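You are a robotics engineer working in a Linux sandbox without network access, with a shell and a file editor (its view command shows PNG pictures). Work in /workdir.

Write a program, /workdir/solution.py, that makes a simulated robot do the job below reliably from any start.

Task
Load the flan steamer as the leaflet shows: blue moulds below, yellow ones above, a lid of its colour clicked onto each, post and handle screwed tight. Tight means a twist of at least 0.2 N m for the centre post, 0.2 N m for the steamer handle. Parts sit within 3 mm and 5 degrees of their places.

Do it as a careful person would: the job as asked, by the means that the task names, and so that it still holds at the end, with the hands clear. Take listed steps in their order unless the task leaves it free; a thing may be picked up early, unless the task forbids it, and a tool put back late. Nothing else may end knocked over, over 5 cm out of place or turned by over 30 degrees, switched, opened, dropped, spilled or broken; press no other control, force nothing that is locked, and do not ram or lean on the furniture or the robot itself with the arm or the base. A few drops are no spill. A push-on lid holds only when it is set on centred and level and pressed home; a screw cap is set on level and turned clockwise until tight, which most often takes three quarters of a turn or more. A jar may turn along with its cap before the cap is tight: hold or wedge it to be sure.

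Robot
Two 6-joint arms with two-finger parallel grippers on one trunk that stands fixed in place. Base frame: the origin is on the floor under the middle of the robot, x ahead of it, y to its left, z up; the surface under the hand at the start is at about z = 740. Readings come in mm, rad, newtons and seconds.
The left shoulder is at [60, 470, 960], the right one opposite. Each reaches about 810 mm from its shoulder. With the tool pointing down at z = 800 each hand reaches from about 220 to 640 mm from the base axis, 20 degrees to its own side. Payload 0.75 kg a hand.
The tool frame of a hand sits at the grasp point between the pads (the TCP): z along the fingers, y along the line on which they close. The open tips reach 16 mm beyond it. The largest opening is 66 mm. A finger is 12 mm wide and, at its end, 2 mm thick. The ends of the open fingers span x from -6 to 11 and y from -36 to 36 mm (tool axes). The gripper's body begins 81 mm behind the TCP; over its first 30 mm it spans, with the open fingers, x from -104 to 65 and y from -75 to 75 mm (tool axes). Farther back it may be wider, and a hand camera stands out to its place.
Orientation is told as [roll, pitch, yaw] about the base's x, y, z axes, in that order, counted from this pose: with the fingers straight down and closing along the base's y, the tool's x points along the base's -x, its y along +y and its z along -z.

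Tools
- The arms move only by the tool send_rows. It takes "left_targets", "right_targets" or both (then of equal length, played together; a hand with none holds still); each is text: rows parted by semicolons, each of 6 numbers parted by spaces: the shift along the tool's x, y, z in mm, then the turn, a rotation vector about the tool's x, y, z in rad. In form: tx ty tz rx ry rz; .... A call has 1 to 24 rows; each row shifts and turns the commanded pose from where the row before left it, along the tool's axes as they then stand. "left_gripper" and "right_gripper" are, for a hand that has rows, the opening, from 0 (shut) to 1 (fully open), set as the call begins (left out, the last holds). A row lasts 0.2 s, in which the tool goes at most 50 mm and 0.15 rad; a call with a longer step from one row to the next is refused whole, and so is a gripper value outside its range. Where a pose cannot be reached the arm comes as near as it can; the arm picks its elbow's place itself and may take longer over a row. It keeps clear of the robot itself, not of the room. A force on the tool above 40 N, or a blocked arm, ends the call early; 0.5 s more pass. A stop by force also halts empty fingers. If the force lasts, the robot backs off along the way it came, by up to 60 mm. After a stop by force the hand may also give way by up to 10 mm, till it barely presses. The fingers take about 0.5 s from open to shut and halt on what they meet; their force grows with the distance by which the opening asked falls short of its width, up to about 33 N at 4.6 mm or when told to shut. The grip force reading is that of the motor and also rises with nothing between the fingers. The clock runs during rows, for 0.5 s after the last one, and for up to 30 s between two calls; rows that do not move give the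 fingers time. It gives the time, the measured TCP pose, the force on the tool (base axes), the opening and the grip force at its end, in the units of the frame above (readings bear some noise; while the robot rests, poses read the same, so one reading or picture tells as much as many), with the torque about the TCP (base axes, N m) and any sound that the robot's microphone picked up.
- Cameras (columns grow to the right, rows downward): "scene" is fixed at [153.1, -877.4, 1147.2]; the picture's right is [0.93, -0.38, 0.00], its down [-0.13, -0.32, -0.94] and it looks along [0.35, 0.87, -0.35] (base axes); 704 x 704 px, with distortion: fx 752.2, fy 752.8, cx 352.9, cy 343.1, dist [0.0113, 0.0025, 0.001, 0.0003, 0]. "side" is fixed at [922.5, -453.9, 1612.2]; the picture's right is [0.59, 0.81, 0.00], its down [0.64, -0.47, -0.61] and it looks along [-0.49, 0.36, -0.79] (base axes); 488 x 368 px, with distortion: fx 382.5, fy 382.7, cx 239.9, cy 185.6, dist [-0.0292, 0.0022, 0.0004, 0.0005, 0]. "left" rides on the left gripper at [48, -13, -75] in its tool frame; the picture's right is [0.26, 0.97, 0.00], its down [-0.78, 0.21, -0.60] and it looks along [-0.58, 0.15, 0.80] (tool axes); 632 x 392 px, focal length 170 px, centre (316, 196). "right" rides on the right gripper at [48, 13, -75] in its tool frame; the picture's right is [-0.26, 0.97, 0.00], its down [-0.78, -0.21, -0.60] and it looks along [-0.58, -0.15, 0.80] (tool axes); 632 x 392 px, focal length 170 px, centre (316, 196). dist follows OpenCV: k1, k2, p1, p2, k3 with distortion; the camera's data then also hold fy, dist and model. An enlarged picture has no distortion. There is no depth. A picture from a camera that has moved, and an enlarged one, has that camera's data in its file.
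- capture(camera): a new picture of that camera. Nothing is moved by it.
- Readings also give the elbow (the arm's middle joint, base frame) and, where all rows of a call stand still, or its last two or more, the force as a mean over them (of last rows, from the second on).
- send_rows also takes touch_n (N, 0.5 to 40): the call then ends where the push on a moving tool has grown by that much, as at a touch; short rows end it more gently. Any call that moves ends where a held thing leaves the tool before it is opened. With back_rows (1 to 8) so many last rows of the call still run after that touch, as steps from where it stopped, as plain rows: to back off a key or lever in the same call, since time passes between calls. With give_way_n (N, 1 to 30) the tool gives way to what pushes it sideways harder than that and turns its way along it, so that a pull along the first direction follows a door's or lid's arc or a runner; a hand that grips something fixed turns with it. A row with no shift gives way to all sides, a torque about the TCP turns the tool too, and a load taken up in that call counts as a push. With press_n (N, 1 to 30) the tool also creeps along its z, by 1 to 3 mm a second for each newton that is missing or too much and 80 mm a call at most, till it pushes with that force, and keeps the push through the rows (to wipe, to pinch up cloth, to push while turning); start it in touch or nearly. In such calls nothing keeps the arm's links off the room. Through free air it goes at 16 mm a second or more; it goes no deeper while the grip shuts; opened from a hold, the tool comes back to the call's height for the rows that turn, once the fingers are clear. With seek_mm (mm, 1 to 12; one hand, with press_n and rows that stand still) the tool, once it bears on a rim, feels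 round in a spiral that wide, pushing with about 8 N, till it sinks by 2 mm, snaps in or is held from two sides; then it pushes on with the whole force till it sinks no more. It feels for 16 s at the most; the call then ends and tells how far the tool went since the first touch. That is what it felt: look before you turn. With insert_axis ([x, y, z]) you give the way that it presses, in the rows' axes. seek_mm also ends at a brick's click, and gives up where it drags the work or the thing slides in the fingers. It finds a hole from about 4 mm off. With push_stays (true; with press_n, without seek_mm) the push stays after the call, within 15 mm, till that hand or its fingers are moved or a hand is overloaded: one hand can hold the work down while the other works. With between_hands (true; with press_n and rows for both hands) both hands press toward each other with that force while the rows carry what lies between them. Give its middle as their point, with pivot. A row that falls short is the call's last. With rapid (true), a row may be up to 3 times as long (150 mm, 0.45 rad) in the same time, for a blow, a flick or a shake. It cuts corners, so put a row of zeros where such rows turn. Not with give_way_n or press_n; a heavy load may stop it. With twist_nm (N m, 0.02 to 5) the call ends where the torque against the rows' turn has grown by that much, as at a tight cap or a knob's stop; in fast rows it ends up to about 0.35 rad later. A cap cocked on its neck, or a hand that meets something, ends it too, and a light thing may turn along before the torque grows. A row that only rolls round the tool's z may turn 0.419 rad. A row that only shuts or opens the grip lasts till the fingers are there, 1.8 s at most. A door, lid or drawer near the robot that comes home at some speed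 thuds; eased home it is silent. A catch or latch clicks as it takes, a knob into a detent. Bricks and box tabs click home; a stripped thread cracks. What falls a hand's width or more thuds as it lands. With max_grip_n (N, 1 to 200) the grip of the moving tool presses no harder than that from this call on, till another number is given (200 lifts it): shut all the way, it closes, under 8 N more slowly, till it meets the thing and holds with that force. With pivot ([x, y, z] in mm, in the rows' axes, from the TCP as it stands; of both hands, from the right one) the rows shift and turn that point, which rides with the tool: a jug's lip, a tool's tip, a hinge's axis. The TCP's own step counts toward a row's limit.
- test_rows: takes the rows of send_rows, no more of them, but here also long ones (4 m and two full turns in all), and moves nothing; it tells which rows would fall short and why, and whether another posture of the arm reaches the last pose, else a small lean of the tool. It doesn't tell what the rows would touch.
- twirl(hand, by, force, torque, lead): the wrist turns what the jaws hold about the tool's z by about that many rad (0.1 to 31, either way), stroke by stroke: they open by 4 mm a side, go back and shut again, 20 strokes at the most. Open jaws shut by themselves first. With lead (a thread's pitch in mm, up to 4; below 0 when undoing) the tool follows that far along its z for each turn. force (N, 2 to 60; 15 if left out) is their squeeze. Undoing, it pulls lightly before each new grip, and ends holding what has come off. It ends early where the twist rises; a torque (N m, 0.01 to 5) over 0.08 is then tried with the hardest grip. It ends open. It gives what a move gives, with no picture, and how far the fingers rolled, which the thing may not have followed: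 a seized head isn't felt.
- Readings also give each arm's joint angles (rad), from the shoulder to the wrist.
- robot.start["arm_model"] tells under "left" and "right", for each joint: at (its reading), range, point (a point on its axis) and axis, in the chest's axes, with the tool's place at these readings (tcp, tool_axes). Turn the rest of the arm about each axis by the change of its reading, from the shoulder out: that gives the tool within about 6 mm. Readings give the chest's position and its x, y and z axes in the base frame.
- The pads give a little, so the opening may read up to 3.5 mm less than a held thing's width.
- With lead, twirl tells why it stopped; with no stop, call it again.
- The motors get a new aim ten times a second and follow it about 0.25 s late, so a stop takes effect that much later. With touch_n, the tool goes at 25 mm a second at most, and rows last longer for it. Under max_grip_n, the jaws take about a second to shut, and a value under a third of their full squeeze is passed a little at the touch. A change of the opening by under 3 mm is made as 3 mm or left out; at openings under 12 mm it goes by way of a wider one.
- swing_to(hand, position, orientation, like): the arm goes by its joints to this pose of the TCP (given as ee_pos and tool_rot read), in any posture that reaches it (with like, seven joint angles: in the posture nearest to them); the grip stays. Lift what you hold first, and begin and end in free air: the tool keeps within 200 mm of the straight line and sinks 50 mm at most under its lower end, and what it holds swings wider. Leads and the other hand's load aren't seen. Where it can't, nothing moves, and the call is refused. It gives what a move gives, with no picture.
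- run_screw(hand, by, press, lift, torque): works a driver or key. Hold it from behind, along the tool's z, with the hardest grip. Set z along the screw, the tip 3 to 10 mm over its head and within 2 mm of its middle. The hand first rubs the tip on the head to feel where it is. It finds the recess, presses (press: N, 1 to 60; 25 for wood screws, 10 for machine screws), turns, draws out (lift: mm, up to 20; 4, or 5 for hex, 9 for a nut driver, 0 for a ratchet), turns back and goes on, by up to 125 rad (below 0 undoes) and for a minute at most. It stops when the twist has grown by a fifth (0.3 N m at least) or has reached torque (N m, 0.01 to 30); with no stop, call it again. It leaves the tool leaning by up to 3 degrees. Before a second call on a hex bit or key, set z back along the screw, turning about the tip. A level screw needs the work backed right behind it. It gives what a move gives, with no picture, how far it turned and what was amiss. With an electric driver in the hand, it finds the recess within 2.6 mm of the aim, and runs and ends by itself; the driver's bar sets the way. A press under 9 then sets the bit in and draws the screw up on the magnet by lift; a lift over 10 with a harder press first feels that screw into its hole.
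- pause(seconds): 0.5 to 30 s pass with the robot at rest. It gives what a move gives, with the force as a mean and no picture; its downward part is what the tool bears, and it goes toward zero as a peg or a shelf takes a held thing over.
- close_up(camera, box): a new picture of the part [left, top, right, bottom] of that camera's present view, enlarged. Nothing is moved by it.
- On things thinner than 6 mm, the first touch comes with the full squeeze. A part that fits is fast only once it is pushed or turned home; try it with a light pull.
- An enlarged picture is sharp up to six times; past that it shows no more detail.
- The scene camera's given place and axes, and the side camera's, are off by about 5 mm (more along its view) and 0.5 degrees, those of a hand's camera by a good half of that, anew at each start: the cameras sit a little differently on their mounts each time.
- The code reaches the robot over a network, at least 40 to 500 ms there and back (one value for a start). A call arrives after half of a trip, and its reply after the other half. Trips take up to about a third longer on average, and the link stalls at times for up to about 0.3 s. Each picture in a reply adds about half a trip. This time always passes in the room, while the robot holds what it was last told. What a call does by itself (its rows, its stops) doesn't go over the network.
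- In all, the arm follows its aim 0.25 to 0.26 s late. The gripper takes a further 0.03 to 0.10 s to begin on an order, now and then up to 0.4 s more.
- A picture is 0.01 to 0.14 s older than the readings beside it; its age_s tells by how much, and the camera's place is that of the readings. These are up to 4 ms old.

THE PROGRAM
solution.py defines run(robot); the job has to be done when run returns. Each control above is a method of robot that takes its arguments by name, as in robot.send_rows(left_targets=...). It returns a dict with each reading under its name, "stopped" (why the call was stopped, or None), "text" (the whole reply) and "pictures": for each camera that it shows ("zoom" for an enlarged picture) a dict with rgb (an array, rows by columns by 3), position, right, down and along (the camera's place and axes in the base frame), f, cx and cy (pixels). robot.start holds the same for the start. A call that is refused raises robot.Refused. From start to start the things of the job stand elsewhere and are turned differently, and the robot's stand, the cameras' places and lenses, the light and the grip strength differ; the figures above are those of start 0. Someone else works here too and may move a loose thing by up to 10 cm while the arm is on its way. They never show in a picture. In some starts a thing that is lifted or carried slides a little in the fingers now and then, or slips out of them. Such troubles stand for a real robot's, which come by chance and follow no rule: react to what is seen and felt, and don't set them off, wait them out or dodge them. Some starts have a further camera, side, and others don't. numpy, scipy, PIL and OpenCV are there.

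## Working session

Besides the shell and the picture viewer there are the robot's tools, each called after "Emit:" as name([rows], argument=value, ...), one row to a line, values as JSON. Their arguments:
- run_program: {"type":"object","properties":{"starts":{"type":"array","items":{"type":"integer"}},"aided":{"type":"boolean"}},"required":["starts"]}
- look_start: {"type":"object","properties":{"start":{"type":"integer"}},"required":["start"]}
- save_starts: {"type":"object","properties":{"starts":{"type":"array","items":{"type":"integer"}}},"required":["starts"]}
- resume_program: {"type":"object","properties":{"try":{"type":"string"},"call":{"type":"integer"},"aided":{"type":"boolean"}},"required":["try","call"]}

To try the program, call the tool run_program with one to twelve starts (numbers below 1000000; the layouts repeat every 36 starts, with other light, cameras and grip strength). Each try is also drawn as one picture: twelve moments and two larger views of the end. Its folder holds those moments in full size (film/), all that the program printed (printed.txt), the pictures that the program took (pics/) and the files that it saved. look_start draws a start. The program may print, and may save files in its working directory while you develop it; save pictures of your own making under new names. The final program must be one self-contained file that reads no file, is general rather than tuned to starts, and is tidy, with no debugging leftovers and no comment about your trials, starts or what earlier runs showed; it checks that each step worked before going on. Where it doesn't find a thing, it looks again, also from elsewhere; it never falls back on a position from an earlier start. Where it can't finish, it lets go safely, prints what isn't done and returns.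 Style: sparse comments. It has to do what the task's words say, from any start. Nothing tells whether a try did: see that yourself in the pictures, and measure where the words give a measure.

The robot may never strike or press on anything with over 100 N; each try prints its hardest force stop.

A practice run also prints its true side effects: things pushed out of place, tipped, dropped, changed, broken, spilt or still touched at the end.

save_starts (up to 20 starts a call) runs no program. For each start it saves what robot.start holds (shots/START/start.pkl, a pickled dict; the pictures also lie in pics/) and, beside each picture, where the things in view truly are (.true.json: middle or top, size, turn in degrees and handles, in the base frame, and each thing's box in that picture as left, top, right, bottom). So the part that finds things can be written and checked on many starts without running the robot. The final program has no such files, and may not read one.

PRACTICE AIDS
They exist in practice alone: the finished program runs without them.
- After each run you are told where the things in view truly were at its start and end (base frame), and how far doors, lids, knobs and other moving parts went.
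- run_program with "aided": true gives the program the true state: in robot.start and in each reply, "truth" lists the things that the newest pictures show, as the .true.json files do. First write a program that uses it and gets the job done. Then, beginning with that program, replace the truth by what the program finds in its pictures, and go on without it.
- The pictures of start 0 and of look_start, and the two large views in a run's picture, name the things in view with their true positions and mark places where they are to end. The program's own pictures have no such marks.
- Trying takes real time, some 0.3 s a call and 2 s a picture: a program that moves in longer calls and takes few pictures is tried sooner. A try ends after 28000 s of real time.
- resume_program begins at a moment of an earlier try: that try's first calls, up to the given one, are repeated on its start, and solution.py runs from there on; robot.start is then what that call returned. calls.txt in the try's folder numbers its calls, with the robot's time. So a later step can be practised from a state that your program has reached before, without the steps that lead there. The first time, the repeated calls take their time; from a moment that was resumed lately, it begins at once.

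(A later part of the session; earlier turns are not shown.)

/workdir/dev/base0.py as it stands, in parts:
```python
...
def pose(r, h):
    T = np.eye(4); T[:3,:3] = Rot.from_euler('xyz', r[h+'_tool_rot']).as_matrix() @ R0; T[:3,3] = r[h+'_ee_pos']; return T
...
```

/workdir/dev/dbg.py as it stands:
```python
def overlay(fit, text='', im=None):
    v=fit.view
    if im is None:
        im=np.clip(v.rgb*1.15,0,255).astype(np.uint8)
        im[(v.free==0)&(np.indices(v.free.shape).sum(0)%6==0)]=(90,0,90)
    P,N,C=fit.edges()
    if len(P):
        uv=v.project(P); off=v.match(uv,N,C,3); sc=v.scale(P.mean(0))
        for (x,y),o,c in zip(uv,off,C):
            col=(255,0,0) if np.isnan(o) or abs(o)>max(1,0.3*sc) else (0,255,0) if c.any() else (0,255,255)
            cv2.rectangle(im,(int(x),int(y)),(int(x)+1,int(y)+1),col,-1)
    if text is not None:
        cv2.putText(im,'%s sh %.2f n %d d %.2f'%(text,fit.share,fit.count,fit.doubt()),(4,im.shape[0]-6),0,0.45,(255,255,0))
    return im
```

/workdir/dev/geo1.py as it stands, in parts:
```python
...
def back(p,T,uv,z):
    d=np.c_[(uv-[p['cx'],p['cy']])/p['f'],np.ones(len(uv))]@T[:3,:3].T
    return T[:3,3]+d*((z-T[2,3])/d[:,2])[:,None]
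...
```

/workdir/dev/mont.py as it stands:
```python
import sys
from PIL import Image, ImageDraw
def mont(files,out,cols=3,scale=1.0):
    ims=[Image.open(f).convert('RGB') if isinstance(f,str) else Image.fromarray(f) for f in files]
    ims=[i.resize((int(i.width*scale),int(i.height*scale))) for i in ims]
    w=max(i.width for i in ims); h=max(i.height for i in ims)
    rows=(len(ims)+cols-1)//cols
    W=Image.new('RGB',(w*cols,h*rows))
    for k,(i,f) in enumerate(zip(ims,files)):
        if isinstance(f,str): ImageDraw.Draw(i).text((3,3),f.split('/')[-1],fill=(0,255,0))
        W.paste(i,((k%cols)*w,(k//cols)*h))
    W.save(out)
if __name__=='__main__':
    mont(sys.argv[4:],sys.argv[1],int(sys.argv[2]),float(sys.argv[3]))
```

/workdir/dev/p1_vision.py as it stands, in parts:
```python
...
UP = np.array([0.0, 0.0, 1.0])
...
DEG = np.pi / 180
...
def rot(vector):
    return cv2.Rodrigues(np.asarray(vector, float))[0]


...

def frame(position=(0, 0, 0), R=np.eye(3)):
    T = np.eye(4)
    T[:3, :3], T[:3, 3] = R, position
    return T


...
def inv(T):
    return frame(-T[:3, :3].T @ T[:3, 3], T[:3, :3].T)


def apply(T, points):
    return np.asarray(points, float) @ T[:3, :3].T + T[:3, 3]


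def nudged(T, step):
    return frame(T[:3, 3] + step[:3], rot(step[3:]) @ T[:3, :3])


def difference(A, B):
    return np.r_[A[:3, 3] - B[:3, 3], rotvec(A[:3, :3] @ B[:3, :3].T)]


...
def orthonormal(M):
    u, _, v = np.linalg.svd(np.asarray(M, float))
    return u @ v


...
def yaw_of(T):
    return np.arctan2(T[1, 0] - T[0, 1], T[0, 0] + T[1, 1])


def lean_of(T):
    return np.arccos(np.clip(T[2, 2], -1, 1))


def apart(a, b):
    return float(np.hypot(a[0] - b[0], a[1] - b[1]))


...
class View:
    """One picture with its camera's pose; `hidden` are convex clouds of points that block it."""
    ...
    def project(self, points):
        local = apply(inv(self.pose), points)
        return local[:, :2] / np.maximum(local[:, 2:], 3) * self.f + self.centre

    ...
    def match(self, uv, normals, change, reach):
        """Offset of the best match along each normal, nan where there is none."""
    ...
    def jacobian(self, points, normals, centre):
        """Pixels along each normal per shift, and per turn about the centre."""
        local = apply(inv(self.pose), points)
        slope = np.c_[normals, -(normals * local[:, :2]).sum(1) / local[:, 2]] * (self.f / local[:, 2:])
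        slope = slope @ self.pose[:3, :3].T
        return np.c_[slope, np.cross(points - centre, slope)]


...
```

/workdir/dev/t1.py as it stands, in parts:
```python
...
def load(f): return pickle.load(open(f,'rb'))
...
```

View /tmp/a.png

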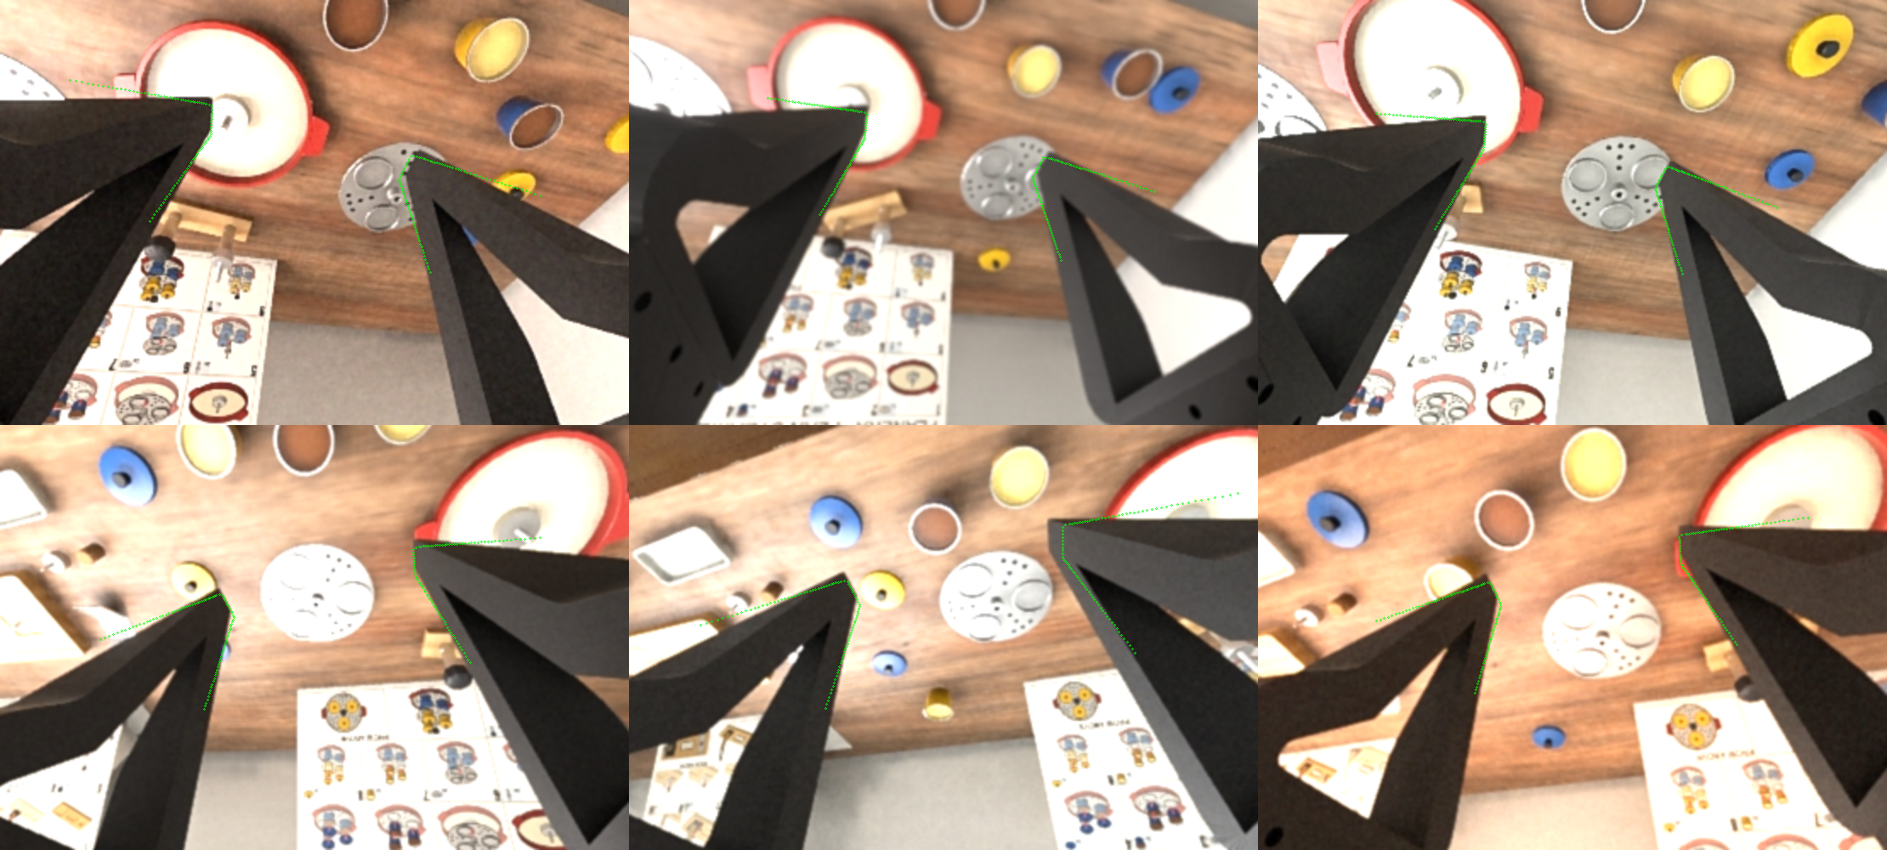

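```bash
cd /workdir/dev; cat > f2.py <<'EOF'
from t1 import *
from scipy.optimize import least_squares
def nominal(h):
    s=1 if h=='left' else -1
    return frame((48.1,-12.85*s,-75),orthonormal([[0.2562*s,-0.7758,-0.5767],[0.9666,0.2057*s,0.1527*s],[0,-0.5966,0.8025]]))
def lines(d,w,L=34):
    ff,fc,di,so,hw,th=d; out=[]
    for s in (1,-1):
        a0=np.array([hw,s*(w/2+th),16]); a1=a0+L*np.array([fc,s*so,-1]); b0=np.array([hw,s*w/2,16]); c0=np.array([-hw,s*w/2,16]); c1=c0+L*np.array([-ff,s*di,-1])
        for p,q,n in ((a1,a0,30),(b0,c0,12),(c0,c1,30)):
            t=np.linspace(0.06,0.94,n)[:,None] if n>12 else np.linspace(0.15,0.85,n)[:,None]; out.append(np.c_[p+t*(q-p),np.tile((q-p)*s,(n,1))])
    o=np.concatenate(out); return o[:,:3],o[:,3:]
data=[]
for h in ('left','right'):
    for n in range(20):
        s=load(f'../shots/{n}/start.pkl'); data.append((View(s['pictures'][h],nominal(h)),s[h+'_width']))
def normals_of(v,P,T):
    N=(v.project(P+1e-3*T)-v.project(P))[:,::-1]*[1,-1]; return N/np.linalg.norm(N,axis=1)[:,None]
d=np.array([0.195,0.2,0.1,0.355,5,1.7]); d0=d.copy(); X=np.zeros((40,6))
def place(P,x,v): c=v.pose[:3,3]; return (P-c)@rot(x[3:]).T+c+x[:3]
for it,reach in enumerate((6,6,5,4,3,3,2,2,2,2)):
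    Hs=np.zeros((246,246)); g=np.zeros(246); pr=1/np.array([1,1,1,1,2,1.])**2; Hs[:6,:6]=np.diag(pr); g[:6]=pr*(d0-d); sh=[]
    for i,(v,w) in enumerate(data):
        P,T=lines(d,w); N=normals_of(v,P,T)
        if it in (0,3):
            ticks=np.arange(-14,14.1,1.4); grid=np.array([(x,y,z) for x in ticks for y in ticks for z in ticks]); uv=v.project((P[::3]+grid[:,None]).reshape(-1,3)).reshape(len(grid),-1,2)
            a,b=(cv2.remap(v.look[...,2],(uv+s*N[::3]).astype(np.float32),None,cv2.INTER_LINEAR) for s in (2.5,-2.5)); sc=np.minimum(a-b,0.8).sum(1); X[i]=np.r_[grid[sc.argmax()],0,0,0]
        Q=place(P,X[i],v); uv=v.project(Q); off=v.match(uv,N,np.tile([0,0,1.],(len(P),1)),reach); ok=~np.isnan(off); off=np.nan_to_num(off); wt=ok/(1+(2*off/reach)**2)**2*2
        J=np.zeros((len(P),246)); J[:,6+6*i:12+6*i]=v.jacobian(Q,N,v.pose[:3,3]+X[i,:3])
        for k in range(6):
            e=d.copy(); e[k]+=1e-3; J[:,k]=((v.project(place(lines(e,w)[0],X[i],v))-uv)*N).sum(1)/1e-3
        Hs+=J.T*wt@J; g+=J.T@(wt*off); s=slice(6+6*i,12+6*i); p=1/np.array([4,4,4,.004,.004,.004])**2; Hs[s,s]+=np.diag(p); g[s]-=p*X[i]; sh.append(np.mean(ok&(abs(off)<0.5)))
    x=np.linalg.solve(Hs,g); d+=x[:6]; X+=x[6:].reshape(40,6)
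print(d.round(3),np.sqrt(np.diag(np.linalg.inv(Hs)))[:6].round(3),np.mean(sh),np.min(sh))
for a in (X[:20],X[20:]): print(a.mean(0)*[1,1,1,57,57,57],a.std(0)*[1,1,1,57,57,57],abs(a[:,:3]).max(0))
print(X[0])
ims=[]
for i in (0,1,2,20,21,22):
    v,w=data[i]; im=cv2.resize(np.clip(v.rgb*1.5,0,255).astype(np.uint8)[80:330,130:500],None,fx=2,fy=2)
    for (x,y) in v.project(place(lines(d,w)[0],X[i],v)): cv2.circle(im,(int((x-130)*2+1),int((y-80)*2+1)),1,(0,255,0))
    ims.append(im)
mont(ims,'/tmp/a.png',3,0.85)
EOF
python f2.py
```

```text
[-0.04  0.35  0.03 -0.1   4.4   4.28] [0.01 0.01 0.01 0.02 0.17 0.47] 0.10486111111111111 0.0
[ 2.01 11.42 -1.42 -0.08  0.02 -0.05] [5.11 3.18 5.35 0.08 0.07 0.04] [14.41 14.74 16.76]
[ 3.87 -1.03 -2.32 -0.01 -0.    0.01] [5.94 7.18 5.32 0.02 0.04 0.09] [12.28 14.13 16.1 ]
[ 3.63 12.69 -0.62 -0.   -0.   -0.  ]
```

View /tmp/a.png

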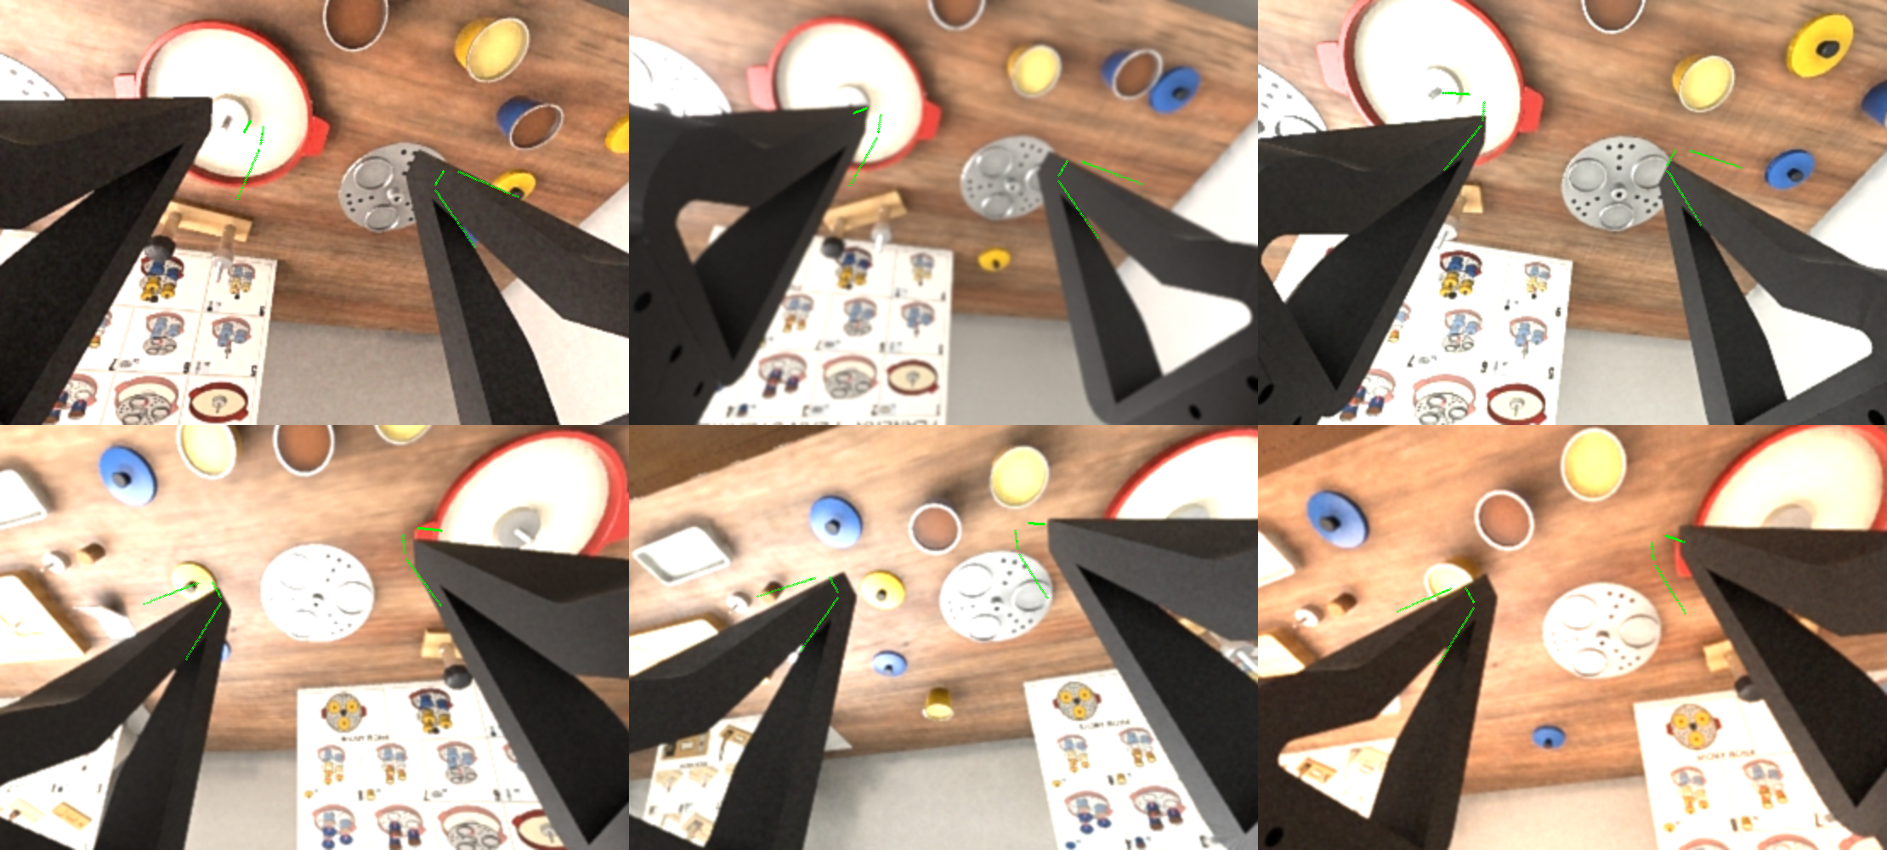

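```bash
cd /workdir/dev; sed -i 's/np.tile((q-p)\*s,(n,1))/np.tile((p-q)*s,(n,1))/' f2.py; python f2.py
```

```text
[0.34 0.21 0.09 0.4  4.77 2.4 ] [0.01 0.01 0.   0.01 0.07 0.37] 0.939236111111111 0.6944444444444444
[ 3.44 -0.05  0.48  0.02  0.02 -0.04] [2.61 2.06 3.95 0.08 0.06 0.15] [8.84 3.66 6.62]
[ 3.5   0.68 -1.49 -0.03  0.02  0.05] [2.59 1.44 3.91 0.13 0.11 0.26] [9.21 3.73 8.36]
[ 8.84 -2.29 -5.39  0.    0.   -0.  ]
```

View /tmp/a.png

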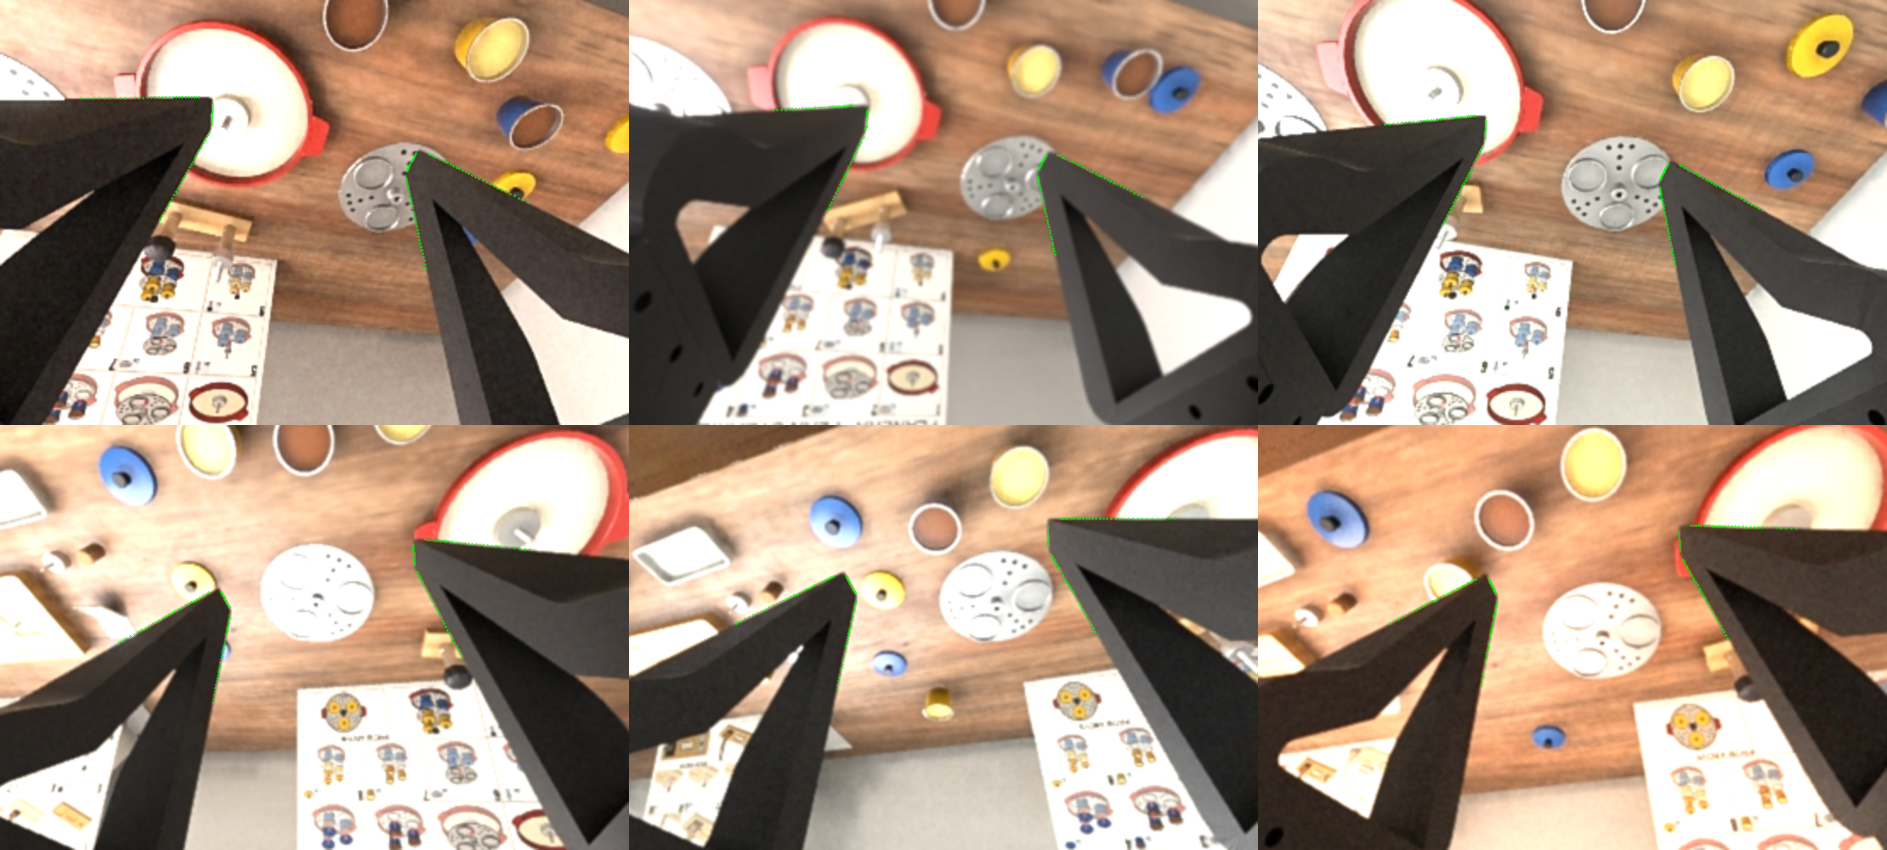

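```bash
cd /workdir/dev; cat > p2_arm.py <<'EOF'


# ---------------------------------------------------------------- the arms

TIP = np.array([3.5, 0.0, 16.0])
FULL_WIDTH, WRIST, REACH = 66.0, 200.0, 592.0
JOINTS = [0, 1, 3, 4, 5, 6]
DOWN = np.diag([-1.0, 1.0, -1.0])


def tool_axes(azimuth, tilt):
    """Fingers down, then tilted outward about the line on which they close."""
    return rot([0, 0, azimuth]) @ rot([0, -tilt, 0]) @ DOWN


def finger(side, width, heights=(0, 45, 62)):
    return TIP + [(x, side * (width / 2 + y), -h) for h in heights for x in (-4.8 - 0.34 * h, 4.8 + 0.21 * h)
                  for y in (0.09 * h, 2.4 + 0.4 * h)]


def block(low, high, step=16):
    axes = [np.linspace(a, b, int(np.ceil((b - a) / step)) + 1) for a, b in zip(low, high)]
    return np.array(np.meshgrid(*axes)).reshape(3, -1).T


HAND_BODY = np.r_[block((-32, -76, -102), (28, 76, -68)), block((28, -25, -92), (65, 25, -62)),
                  block((-110, -25, -138), (-32, 25, -88), 26), block((-33, -36, -230), (33, 36, -102), 33)]


def hand_cloud(width):
    heights = np.arange(0, 80, 8)
    return np.r_[HAND_BODY, finger(1, width, heights), finger(-1, width, heights)]


def blend(A, B, part):
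    return nudged(A, part * difference(B, A))


class Arm:
    """One arm. `hand` is its true pose, from the joint readings and their offsets as learnt from pictures."""

    def __init__(self, robot, name):
        self.robot, self.name, self.side = robot, name, 1 if name == "left" else -1
        start, model = robot.start, robot.start["arm_model"][name]
        chest = frame(start["chest position"], orthonormal(np.transpose(start["chest axes"])))
        self.home, self.limits = np.array(model["at"])[JOINTS], np.array(model["range"])[JOINTS]
        self.points = apply(chest, model["point"])[JOINTS]
        self.axes = np.array(model["axis"])[JOINTS] @ chest[:3, :3].T
        self.axes /= np.linalg.norm(self.axes, axis=1)[:, None]
        self.tool = chest @ frame(model["tcp"], orthonormal(np.transpose(model["tool_axes"])))
        self.shoulder = self.points[1]
        self.offsets, self.variance = np.zeros(6), np.diag(np.array([5, 12, 12, 50, 50, 40]) ** 2 * 1e-6)
        self.extra_lag = np.zeros((2, 6))
        self.load = None
        self.take(start)
        self.aim = self.q.copy()
        s = self.side
        self.mount = frame((48.1, -12.85 * s, -75), orthonormal(
            [[0.2562 * s, -0.7758, -0.5767], [0.9666, 0.2057 * s, 0.1527 * s], [0, -0.5966, 0.8025]]))

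    def take(self, reply):
        self.reply = reply
        self.q = np.array(reply[self.name + "_joint angles"])[JOINTS]
        self.width = reply[self.name + "_width"]
        return reply

    @property
    def hand(self):
        return self.fk(self.q + self.offsets)

    def chain(self, q):
        T, axes, points = np.eye(4), [], []
        for axis, point, angle in zip(self.axes, self.points, q - self.home):
            axes.append(T[:3, :3] @ axis)
            points.append(apply(T, point))
            R = rot(axis * angle)
            T = T @ frame(point - R @ point, R)
        return T @ self.tool, np.array(axes), np.array(points)

    def fk(self, q):
        return self.chain(q)[0]

    def jacobian(self, q, point):
        _, axes, points = self.chain(q)
        return np.r_[np.cross(axes, point - points).T, axes.T]

    def ik(self, goal, q):
        """Joint readings at which the hand truly has this pose, or None."""
        q = q + self.offsets
        for _ in range(30):
            pose = self.fk(q)
            step = np.linalg.lstsq(self.jacobian(q, pose[:3, 3]), difference(goal, pose), rcond=None)[0]
            q = q + step / max(1, np.abs(step).max() / 0.3)
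            if np.abs(step).max() < 1e-4:
                return q - self.offsets
        return None

    def stretch(self, goal):
        return np.linalg.norm(goal[:3, 3] - WRIST * goal[:3, 2] - self.shoulder)

    def bearing(self, point):
        return np.arctan2(point[1] - self.shoulder[1], point[0] - self.shoulder[0])

    def calibrate(self, fit, height):
        """Learns the joints' offsets from a thing known to stand level at this height; gives the change of pose."""
        before, pose = self.hand, fit.pose
        H = self.jacobian(self.q + self.offsets, pose[:3, 3])[2:5]
        noise = np.linalg.inv(fit.information + fit.prior)[2:5, 2:5] * 4 + np.diag([2.0, 0.006, 0.006]) ** 2
        error = np.array([height - pose[2, 3], pose[1, 2], -pose[0, 2]])
        gain = self.variance @ H.T @ np.linalg.inv(H @ self.variance @ H.T + noise)
        self.offsets = self.offsets + gain @ error
        self.variance = (np.eye(6) - gain @ H) @ self.variance + np.diag([0, 0.3, 0.3, 0.6, 0.6, 0.3]) ** 2 * 1e-6
        return self.hand @ inv(before)

    def find_mount(self, picture):
        """Corrects the camera's place on the hand by the outlines of the fingertips; tells if they were seen."""
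        view, lines = View(picture, self.mount), []
        for side in (1, -1):
            corner = finger(side, self.width, (0, 34))
            for a, b, n in ((7, 3, 30), (2, 0, 12), (0, 4, 30)):
                along = np.linspace(0.1, 0.9, n)[:, None] * (corner[b] - corner[a])
                lines.append(np.c_[corner[a] + along, np.tile(side * (corner[a] - corner[b]), (n, 1))])
        points, tangents = np.hsplit(np.concatenate(lines), 2)
        normals = (view.project(points + 1e-3 * tangents) - view.project(points))[:, ::-1] * [1, -1]
        normals /= np.linalg.norm(normals, axis=1)[:, None]
        shifts, scale = block([-14] * 3, [14] * 3, 1.4), view.scale(TIP)
        uv = view.project((points[::3] + shifts[:, None]).reshape(-1, 3)).reshape(len(shifts), -1, 2)
        outside, inside = (cv2.remap(view.look[..., 2], (uv + s * scale * normals[::3]).astype(np.float32), None,
                                     cv2.INTER_LINEAR, borderMode=cv2.BORDER_REPLICATE) for s in (1.4, -1.4))
        shift = shifts[np.minimum(outside - inside, 0.6).sum(1).argmax()]
        for reach in (2.5, 1.5, 1, 1, 1):
            reach = int(np.ceil(reach * scale))
            offsets = view.match(view.project(points + shift), normals, np.tile(UP, (len(points), 1)), reach)
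            weight = np.nan_to_num(1 / (1 + (2 * offsets / reach) ** 2) ** 2)
            J = view.jacobian(points + shift, normals, 0)[:, :3]
            shift = shift + np.linalg.solve(J.T * weight @ J + 0.01 * np.eye(3), J.T @ np.nan_to_num(weight * offsets))
        seen = np.mean(np.abs(offsets) < 0.4 * scale) > 0.7
        log("mount", self.name, shift, np.mean(np.abs(offsets) < 0.4 * scale))  #D
        if seen:
            self.mount = frame(-shift) @ self.mount
        return seen

    def view(self, points=None):
        """A picture of the hand's camera, enlarged to show the given points."""
        camera, zoom = self.hand @ self.mount, 1
        lens = self.robot.start["pictures"][self.name]
        size = np.array(lens["rgb"].shape[1::-1])
        if points is not None:
            local = apply(inv(camera), points)
            uv = np.clip(local[:, :2] / np.maximum(local[:, 2:], 3) * lens["f"] + [lens["cx"], lens["cy"]], 0, size)
            zoom = min((size / (np.ptp(uv, axis=0) + 10)).min(), 5.5)
        if zoom > 1.2:
            half = size / zoom / 2
            middle = np.clip((uv.min(0) + uv.max(0)) / 2, half, size - half)
            box = [int(round(v)) for v in (*(middle - half), *(middle + half))]
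            picture = self.robot.close_up(camera=self.name, box=box)["pictures"]["zoom"]
        else:
            picture = self.robot.capture(camera=self.name)["pictures"][self.name]
        return View(picture, camera, [apply(self.hand, finger(side, self.width)) for side in (1, -1)])

    def lag(self, q, rising):
        """How far each joint's command lies from the joint, as friction and weight hold it back."""
        lever = apart(self.chain(q)[2][4], self.shoulder)
        up, down = [4.5, -0.016 * lever, -2, 2.5, 3, 5], [-4.5, -0.07 * lever, -19, -2.5, -3, -5]
        return np.where(rising, up, down) * 1e-3 + np.where(rising, self.extra_lag[1], self.extra_lag[0])

    def sync(self):
        """Sets the commanded pose outright, which rows then count from."""
        self.aim = self.q + (self.lag(self.q, True) + self.lag(self.q, False)) / 2
        pose = self.fk(self.aim)
        R = pose[:3, :3] @ DOWN
        angles = [np.arctan2(R[2, 1], R[2, 2]), -np.arcsin(R[2, 0]), np.arctan2(R[1, 0], R[0, 0])]
        self.take(self.robot.swing_to(hand=self.name, position=pose[:3, 3].tolist(),
                                      orientation=[float(a) for a in angles], like=np.insert(self.q, 2, 0).tolist()))

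    def send(self, rows, width=None, **options):
        if width is not None:
            options[self.name + "_gripper"] = float(np.clip(width / FULL_WIDTH, 0, 1))
        options[self.name + "_targets"] = "; ".join(" ".join(f"{v:.5f}" for v in row) for row in rows)
        return self.take(self.robot.send_rows(**options))

    def grip(self, width, rows=1, **options):
        return self.send(np.zeros((rows, 6)), width, **options)

    def path(self, goals, pace):
        """Joint readings along straight lines through the goals, one for each row, or None."""
        path, pose = [self.q], self.hand
        for goal in goals:
            step = difference(goal, pose)
            n = int(np.ceil(max(np.linalg.norm(step[:3]) / pace, np.linalg.norm(step[3:]) / 0.13, 1)))
            for k in range(n):
                path.append(self.ik(blend(pose, goal, (k + 1) / n), path[-1]))
                if path[-1] is None:
                    return None
            pose = goal
        return path[1:]

    def move(self, *goals, pace=40.0, focus=TIP, width=None, free=True):
        """Moves through the goals, placing the point `focus` of the hand as exactly as the joints allow."""
        path = self.path(goals, pace)
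        if path is None:
            raise Trouble(f"the {self.name} hand can't reach {goals[-1][:3, 3].round()}")
        # The wrist's joints stick and slip, so small turns are left out and the others make up for them.
        idle = np.abs(np.array(path) - self.q).max(0) < np.array([0, 0, 0, 10, 10, 15]) * 1e-3
        for q in path:
            J = self.jacobian(q + self.offsets, apply(self.fk(q + self.offsets), focus))[:3]
            q[:3] += np.linalg.solve(J[:, :3], J @ (idle * (q - self.q)))
            q[idle] = self.q[idle]
        at, first, rows, rising, moved = self.q.copy(), self.q, [], np.zeros(6, bool), np.zeros(6)
        for q in path:
            going = np.abs(q - at) > 0.0009
            moved = np.where(going & (rising != (q > at)), 0, moved) + going * np.abs(q - at)
            rising, at = np.where(going, q > at, rising), np.where(going, q, at)
            aim = np.where(going, q + self.lag(q, rising), self.aim)
            rows += self.rows(self.fk(self.aim), self.fk(aim))
            self.aim = aim
        for k in range(0, len(rows), 24):
            stopped = self.send(rows[k:k + 24], width)["stopped"]
            if stopped:
                log("stopped", stopped)  #D
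                self.aim = self.q + self.lag(self.q, False)
                return stopped
        if free:
            miss = np.clip(at - self.q, -0.012, 0.012) * np.where(moved > 0.012, 0.35, 0.1 * (moved > 0))
            self.extra_lag += miss * np.where([~rising, rising], 1, 0.25)
        log("  move", self.name[0], len(rows), apply(self.hand, focus) - apply(goals[-1], focus), "dq", ((self.q - at) * 1e3).round(), "by", ((at - first) * 1e3).round(), "F", self.reply[self.name + "_wrist_force"], level=2)  #D
        return None

    @staticmethod
    def rows(A, B):
        step = difference(B, A)
        n = int(max(np.linalg.norm(step[:3]) / 49.5, np.linalg.norm(step[3:]) / 0.148)) + 1
        return [(step.reshape(2, 3) @ blend(A, B, k / n)[:3, :3]).ravel() / n for k in range(n)]


class Trouble(Exception):
    pass
EOF
cat > hooks.py <<'EOF'


import pickle, time
from PIL import Image
np.set_printoptions(linewidth=220, suppress=True, precision=1)
LOG = open("log.txt", "w")
COUNT = [0]


def log(*a, level=1):
    print(*[round(float(v), 2) if isinstance(v, (float, np.floating)) else v for v in a], file=LOG, flush=True)


def show(name, *fits):
    COUNT[0] += 1
    im = None
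    for f in fits:
        im = overlay(f, None, im)
    cv2.putText(im, "%d %s " % (COUNT[0], name) + " ".join("%.2f/%d" % (f.share, f.count) for f in fits), (4, im.shape[0] - 6), 0, 0.5, (255, 255, 0))
    Image.fromarray(im).save("v%03d.jpg" % COUNT[0], quality=88)
    log("  v%03d" % COUNT[0], name, *["| %s lean %.1f yaw %.1f sh %.2f n %d" % (f.pose[:3, 3], lean_of(f.pose) / DEG, yaw_of(f.pose) / DEG, f.share, f.count) for f in fits])


def snap(robot, name, centre, size=160, camera="scene"):
    p = robot.start["pictures"][camera]
    d = np.array(centre) - p["position"]
    z = d @ p["along"]
    u, v, h = p["cx"] + p["f"] * (d @ p["right"]) / z, p["cy"] + p["f"] * (d @ p["down"]) / z, p["f"] * size / z / 2
    r = robot.close_up(camera=camera, box=[int(u - h), int(v - h), int(u - h) + int(2 * h), int(v - h) + int(2 * h)])
    COUNT[0] += 1
    im = r["pictures"]["zoom"]["rgb"].copy()
    cv2.putText(im, "%d %s" % (COUNT[0], name), (4, 16), 0, 0.6, (255, 255, 0))
    Image.fromarray(im).save("s%03d.jpg" % COUNT[0], quality=88)
    return r
EOF
cat > build.py <<'EOF'
import sys,re
final='final' in sys.argv; extra=[a for a in sys.argv[1:] if a.endswith('.py')]
rd=lambda f:open('/workdir/dev/'+f).read()
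s=rd('p1_vision.py')+rd('p2_arm.py')+rd('p3_task.py')
if final: s=''.join(l for l in s.splitlines(True) if not l.rstrip().endswith('#D'))
else: s+='\n\n'+rd('dbg.py')+rd('hooks.py')+''.join('\n\n'+rd(e) for e in extra)
compile(s,'solution.py','exec'); open('/workdir/solution.py','w').write(s); print(len(s.splitlines()),'lines')
EOF
cat > t2.py <<'EOF'
exec(open('p1_vision.py').read()+open('p2_arm.py').read()); exec(open('dbg.py').read())
import pickle,time
from mont import mont
np.set_printoptions(linewidth=200,suppress=True,precision=2)
def log(*a,level=1): print(*a)
class R: pass
ims=[]
for n in range(20):
    r=R(); r.start=pickle.load(open(f'../shots/{n}/start.pkl','rb'))
    for h in ('left','right'):
        a=Arm(r,h); t=time.time(); L=[]; log=lambda *x:L.extend(x); a.find_mount(r.start['pictures'][h])
        if L[-1]<0.93: print(n,L,round(time.time()-t,2))
        if n<2:
            v=View(r.start['pictures'][h],a.mount,[finger(s,a.width) for s in (1,-1)]); im=v.rgb.astype(np.uint8).copy(); im[v.free==0,0]+=70; ims.append(im)
for n in ('own2','own3'):
    p=pickle.load(open(f'../runs/007_start0/{n}.pkl','rb')); r.start=pickle.load(open(f'../shots/0/start.pkl','rb')); a=Arm(r,'left'); a.find_mount(r.start['pictures']['left'])
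    v=View(p,a.mount,[finger(s,p['r']['left_width']) for s in (1,-1)]); im=v.rgb.astype(np.uint8).copy(); im[v.free==0,0]+=70; ims.append(im)
mont(ims,'/tmp/a.png',3)
EOF
python t2.py
```

```text
0 ['mount', 'left', array([ 5.54, -2.3 , -5.26]), np.float64(0.9236111111111112)] 0.09
3 ['mount', 'left', array([-2.83, -1.13,  2.62]), np.float64(0.8194444444444444)] 0.04
4 ['mount', 'left', array([ 3.52,  1.45, -6.23]), np.float64(0.8125)] 0.05
4 ['mount', 'right', array([ 2.71,  2.15, -4.57]), np.float64(0.8958333333333334)] 0.04
13 ['mount', 'left', array([-2.76, -0.79,  1.09]), np.float64(0.8541666666666666)] 0.04
14 ['mount', 'left', array([-5.2 ,  2.39,  6.77]), np.float64(0.7916666666666666)] 0.04
14 ['mount', 'right', array([-3.92,  0.57, -7.6 ]), np.float64(0.5972222222222222)] 0.04
15 ['mount', 'left', array([ 2.41, -1.77, -3.05]), np.float64(0.9097222222222222)] 0.05
15 ['mount', 'right', array([ 1.44, -1.8 ,  1.34]), np.float64(0.8958333333333334)] 0.04
18 ['mount', 'left', array([0.23, 1.89, 4.17]), np.float64(0.8680555555555556)] 0.04
```

View /tmp/a.png

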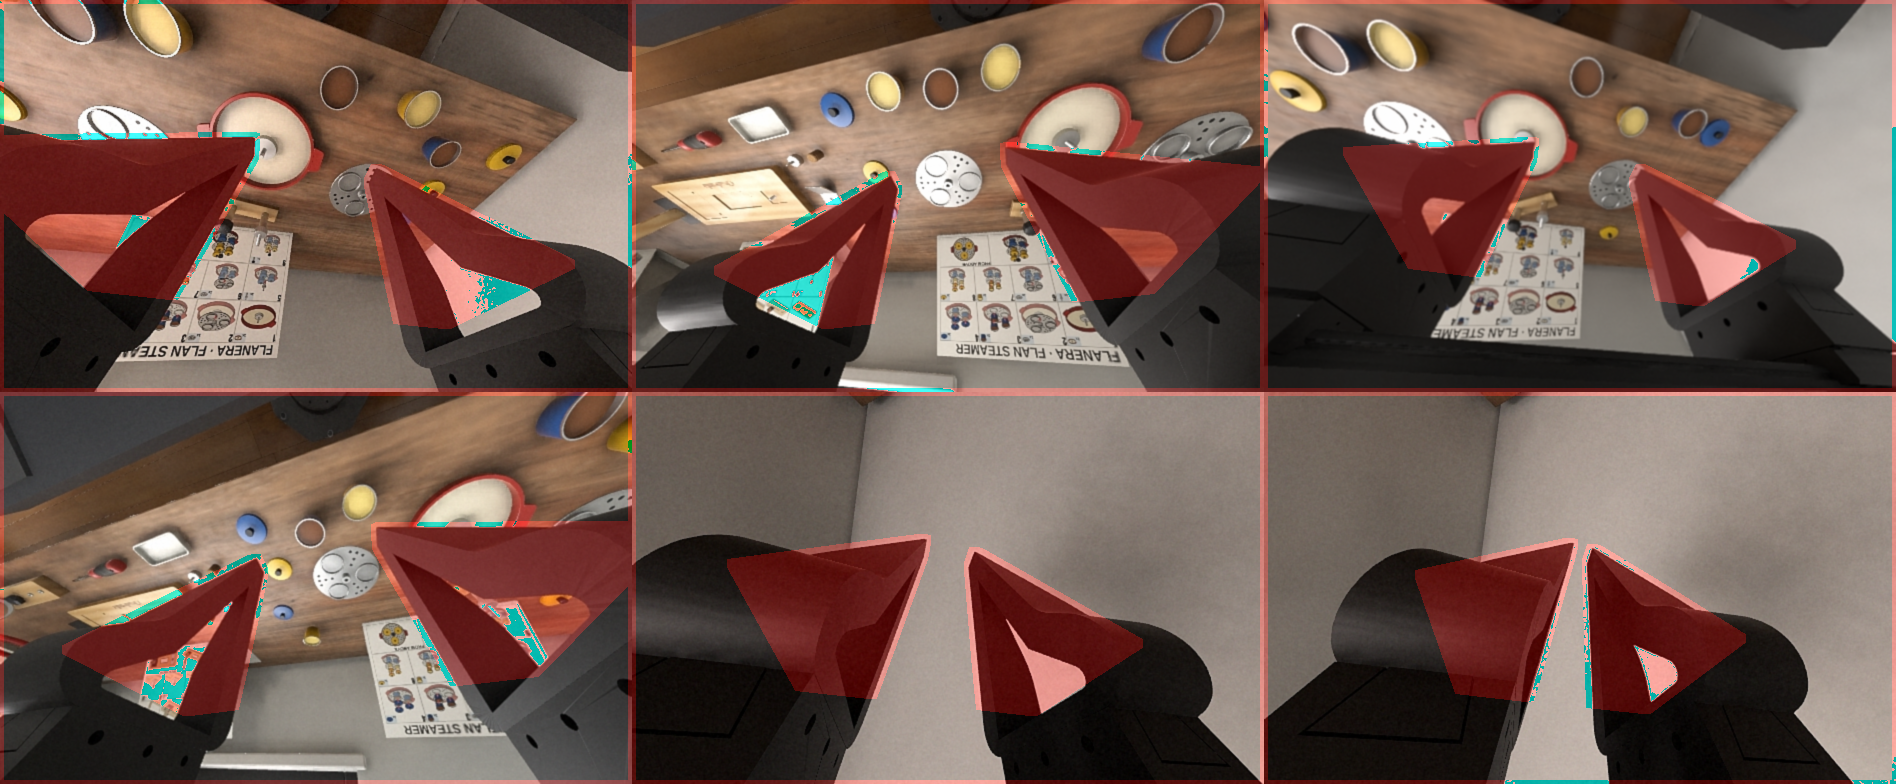

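```bash
cd /workdir/dev; python - <<'EOF'
s=open('p2_arm.py').read()
a=s.index('        shift = shifts[np.minimum(outside'); b=s.index('    def view(self')
s=s[:a]+'''        eye, prior = self.mount[:3, 3], np.diag(1 / np.array([6, 6, 6, 0.006, 0.006, 0.006]) ** 2)
        change = np.r_[shifts[np.minimum(outside - inside, 0.6).sum(1).argmax()], 0, 0, 0]
        for reach in (2.5, 1.5, 1, 1, 1):
            reach, moved = int(np.ceil(reach * scale)), apply(nudged(frame(eye), change), points - eye)
            offsets = view.match(view.project(moved), normals, np.tile(UP, (len(points), 1)), reach)
            weight = np.nan_to_num(2 / (1 + (2 * offsets / reach) ** 2) ** 2)
            J = view.jacobian(moved, normals, eye + change[:3])
            change += np.linalg.solve(J.T * weight @ J + prior, J.T @ np.nan_to_num(weight * offsets) - prior @ change)
        seen = np.mean(np.abs(offsets) < 0.4 * scale) > 0.65
        log("mount", self.name, change * [1, 1, 1, 57, 57, 57], np.mean(np.abs(offsets) < 0.4 * scale))  #D
        if seen:
            self.mount = frame(eye) @ inv(nudged(frame(eye), change)) @ self.mount
        return seen

'''+s[b:]
s=s.replace('''        return View(picture, camera, [apply(self.hand, finger(side, self.width)) for side in (1, -1)])''','''        return View(picture, camera, [apply(self.hand, cloud) for cloud in blinds(self.width)])''')
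s=s.replace('''def block(low''','''def blinds(width):
    """The parts of the hand that its camera sees, as convex clouds."""
    root = ((20, -30), (29, -35), (35, -44), (35, -70), (-30, -70), (-24, -42))
    return [*(finger(side, width) for side in (1, -1)), block((-32, -76, -68), (20, 76, -68), 200),
            *(np.array([(x, side * (width / 2 + y), z) for x, z in root for y in (3, 27)]) for side in (1, -1))]


def block(low''')
open('p2_arm.py','w').write(s)
s=open('t2.py').read()
s=s.replace('[finger(s,a.width) for s in (1,-1)]','blinds(a.width)').replace("[finger(s,p['r']['left_width']) for s in (1,-1)]","blinds(p['r']['left_width'])").replace('im[v.free==0,0]+=70','im[v.free==0,0]=150')
open('t2.py','w').write(s)
EOF
python t2.py
```

```text
3 ['mount', 'left', array([-2.71, -0.77,  2.55,  0.16, -0.06,  0.1 ]), np.float64(0.8263888888888888)] 0.03
4 ['mount', 'left', array([ 3.53,  1.3 , -6.17, -0.08, -0.02, -0.03]), np.float64(0.8125)] 0.03
13 ['mount', 'left', array([-2.73, -0.69,  1.08, -0.09, -0.  ,  0.18]), np.float64(0.8472222222222222)] 0.04
14 ['mount', 'left', array([-4.96,  2.65,  6.54,  0.02, -0.08,  0.17]), np.float64(0.7986111111111112)] 0.04
14 ['mount', 'right', array([-4.12,  1.82, -5.88, -0.28, -0.07,  1.32]), np.float64(0.8611111111111112)] 0.04
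15 ['mount', 'left', array([ 2.4 , -1.39, -3.2 ,  0.02,  0.08,  0.28]), np.float64(0.9166666666666666)] 0.04
15 ['mount', 'right', array([ 1.84, -1.56,  1.64,  0.21, -0.32, -0.05]), np.float64(0.9166666666666666)] 0.04
18 ['mount', 'left', array([ 0.24,  1.75,  4.22, -0.11, -0.02,  0.01]), np.float64(0.8819444444444444)] 0.03
```

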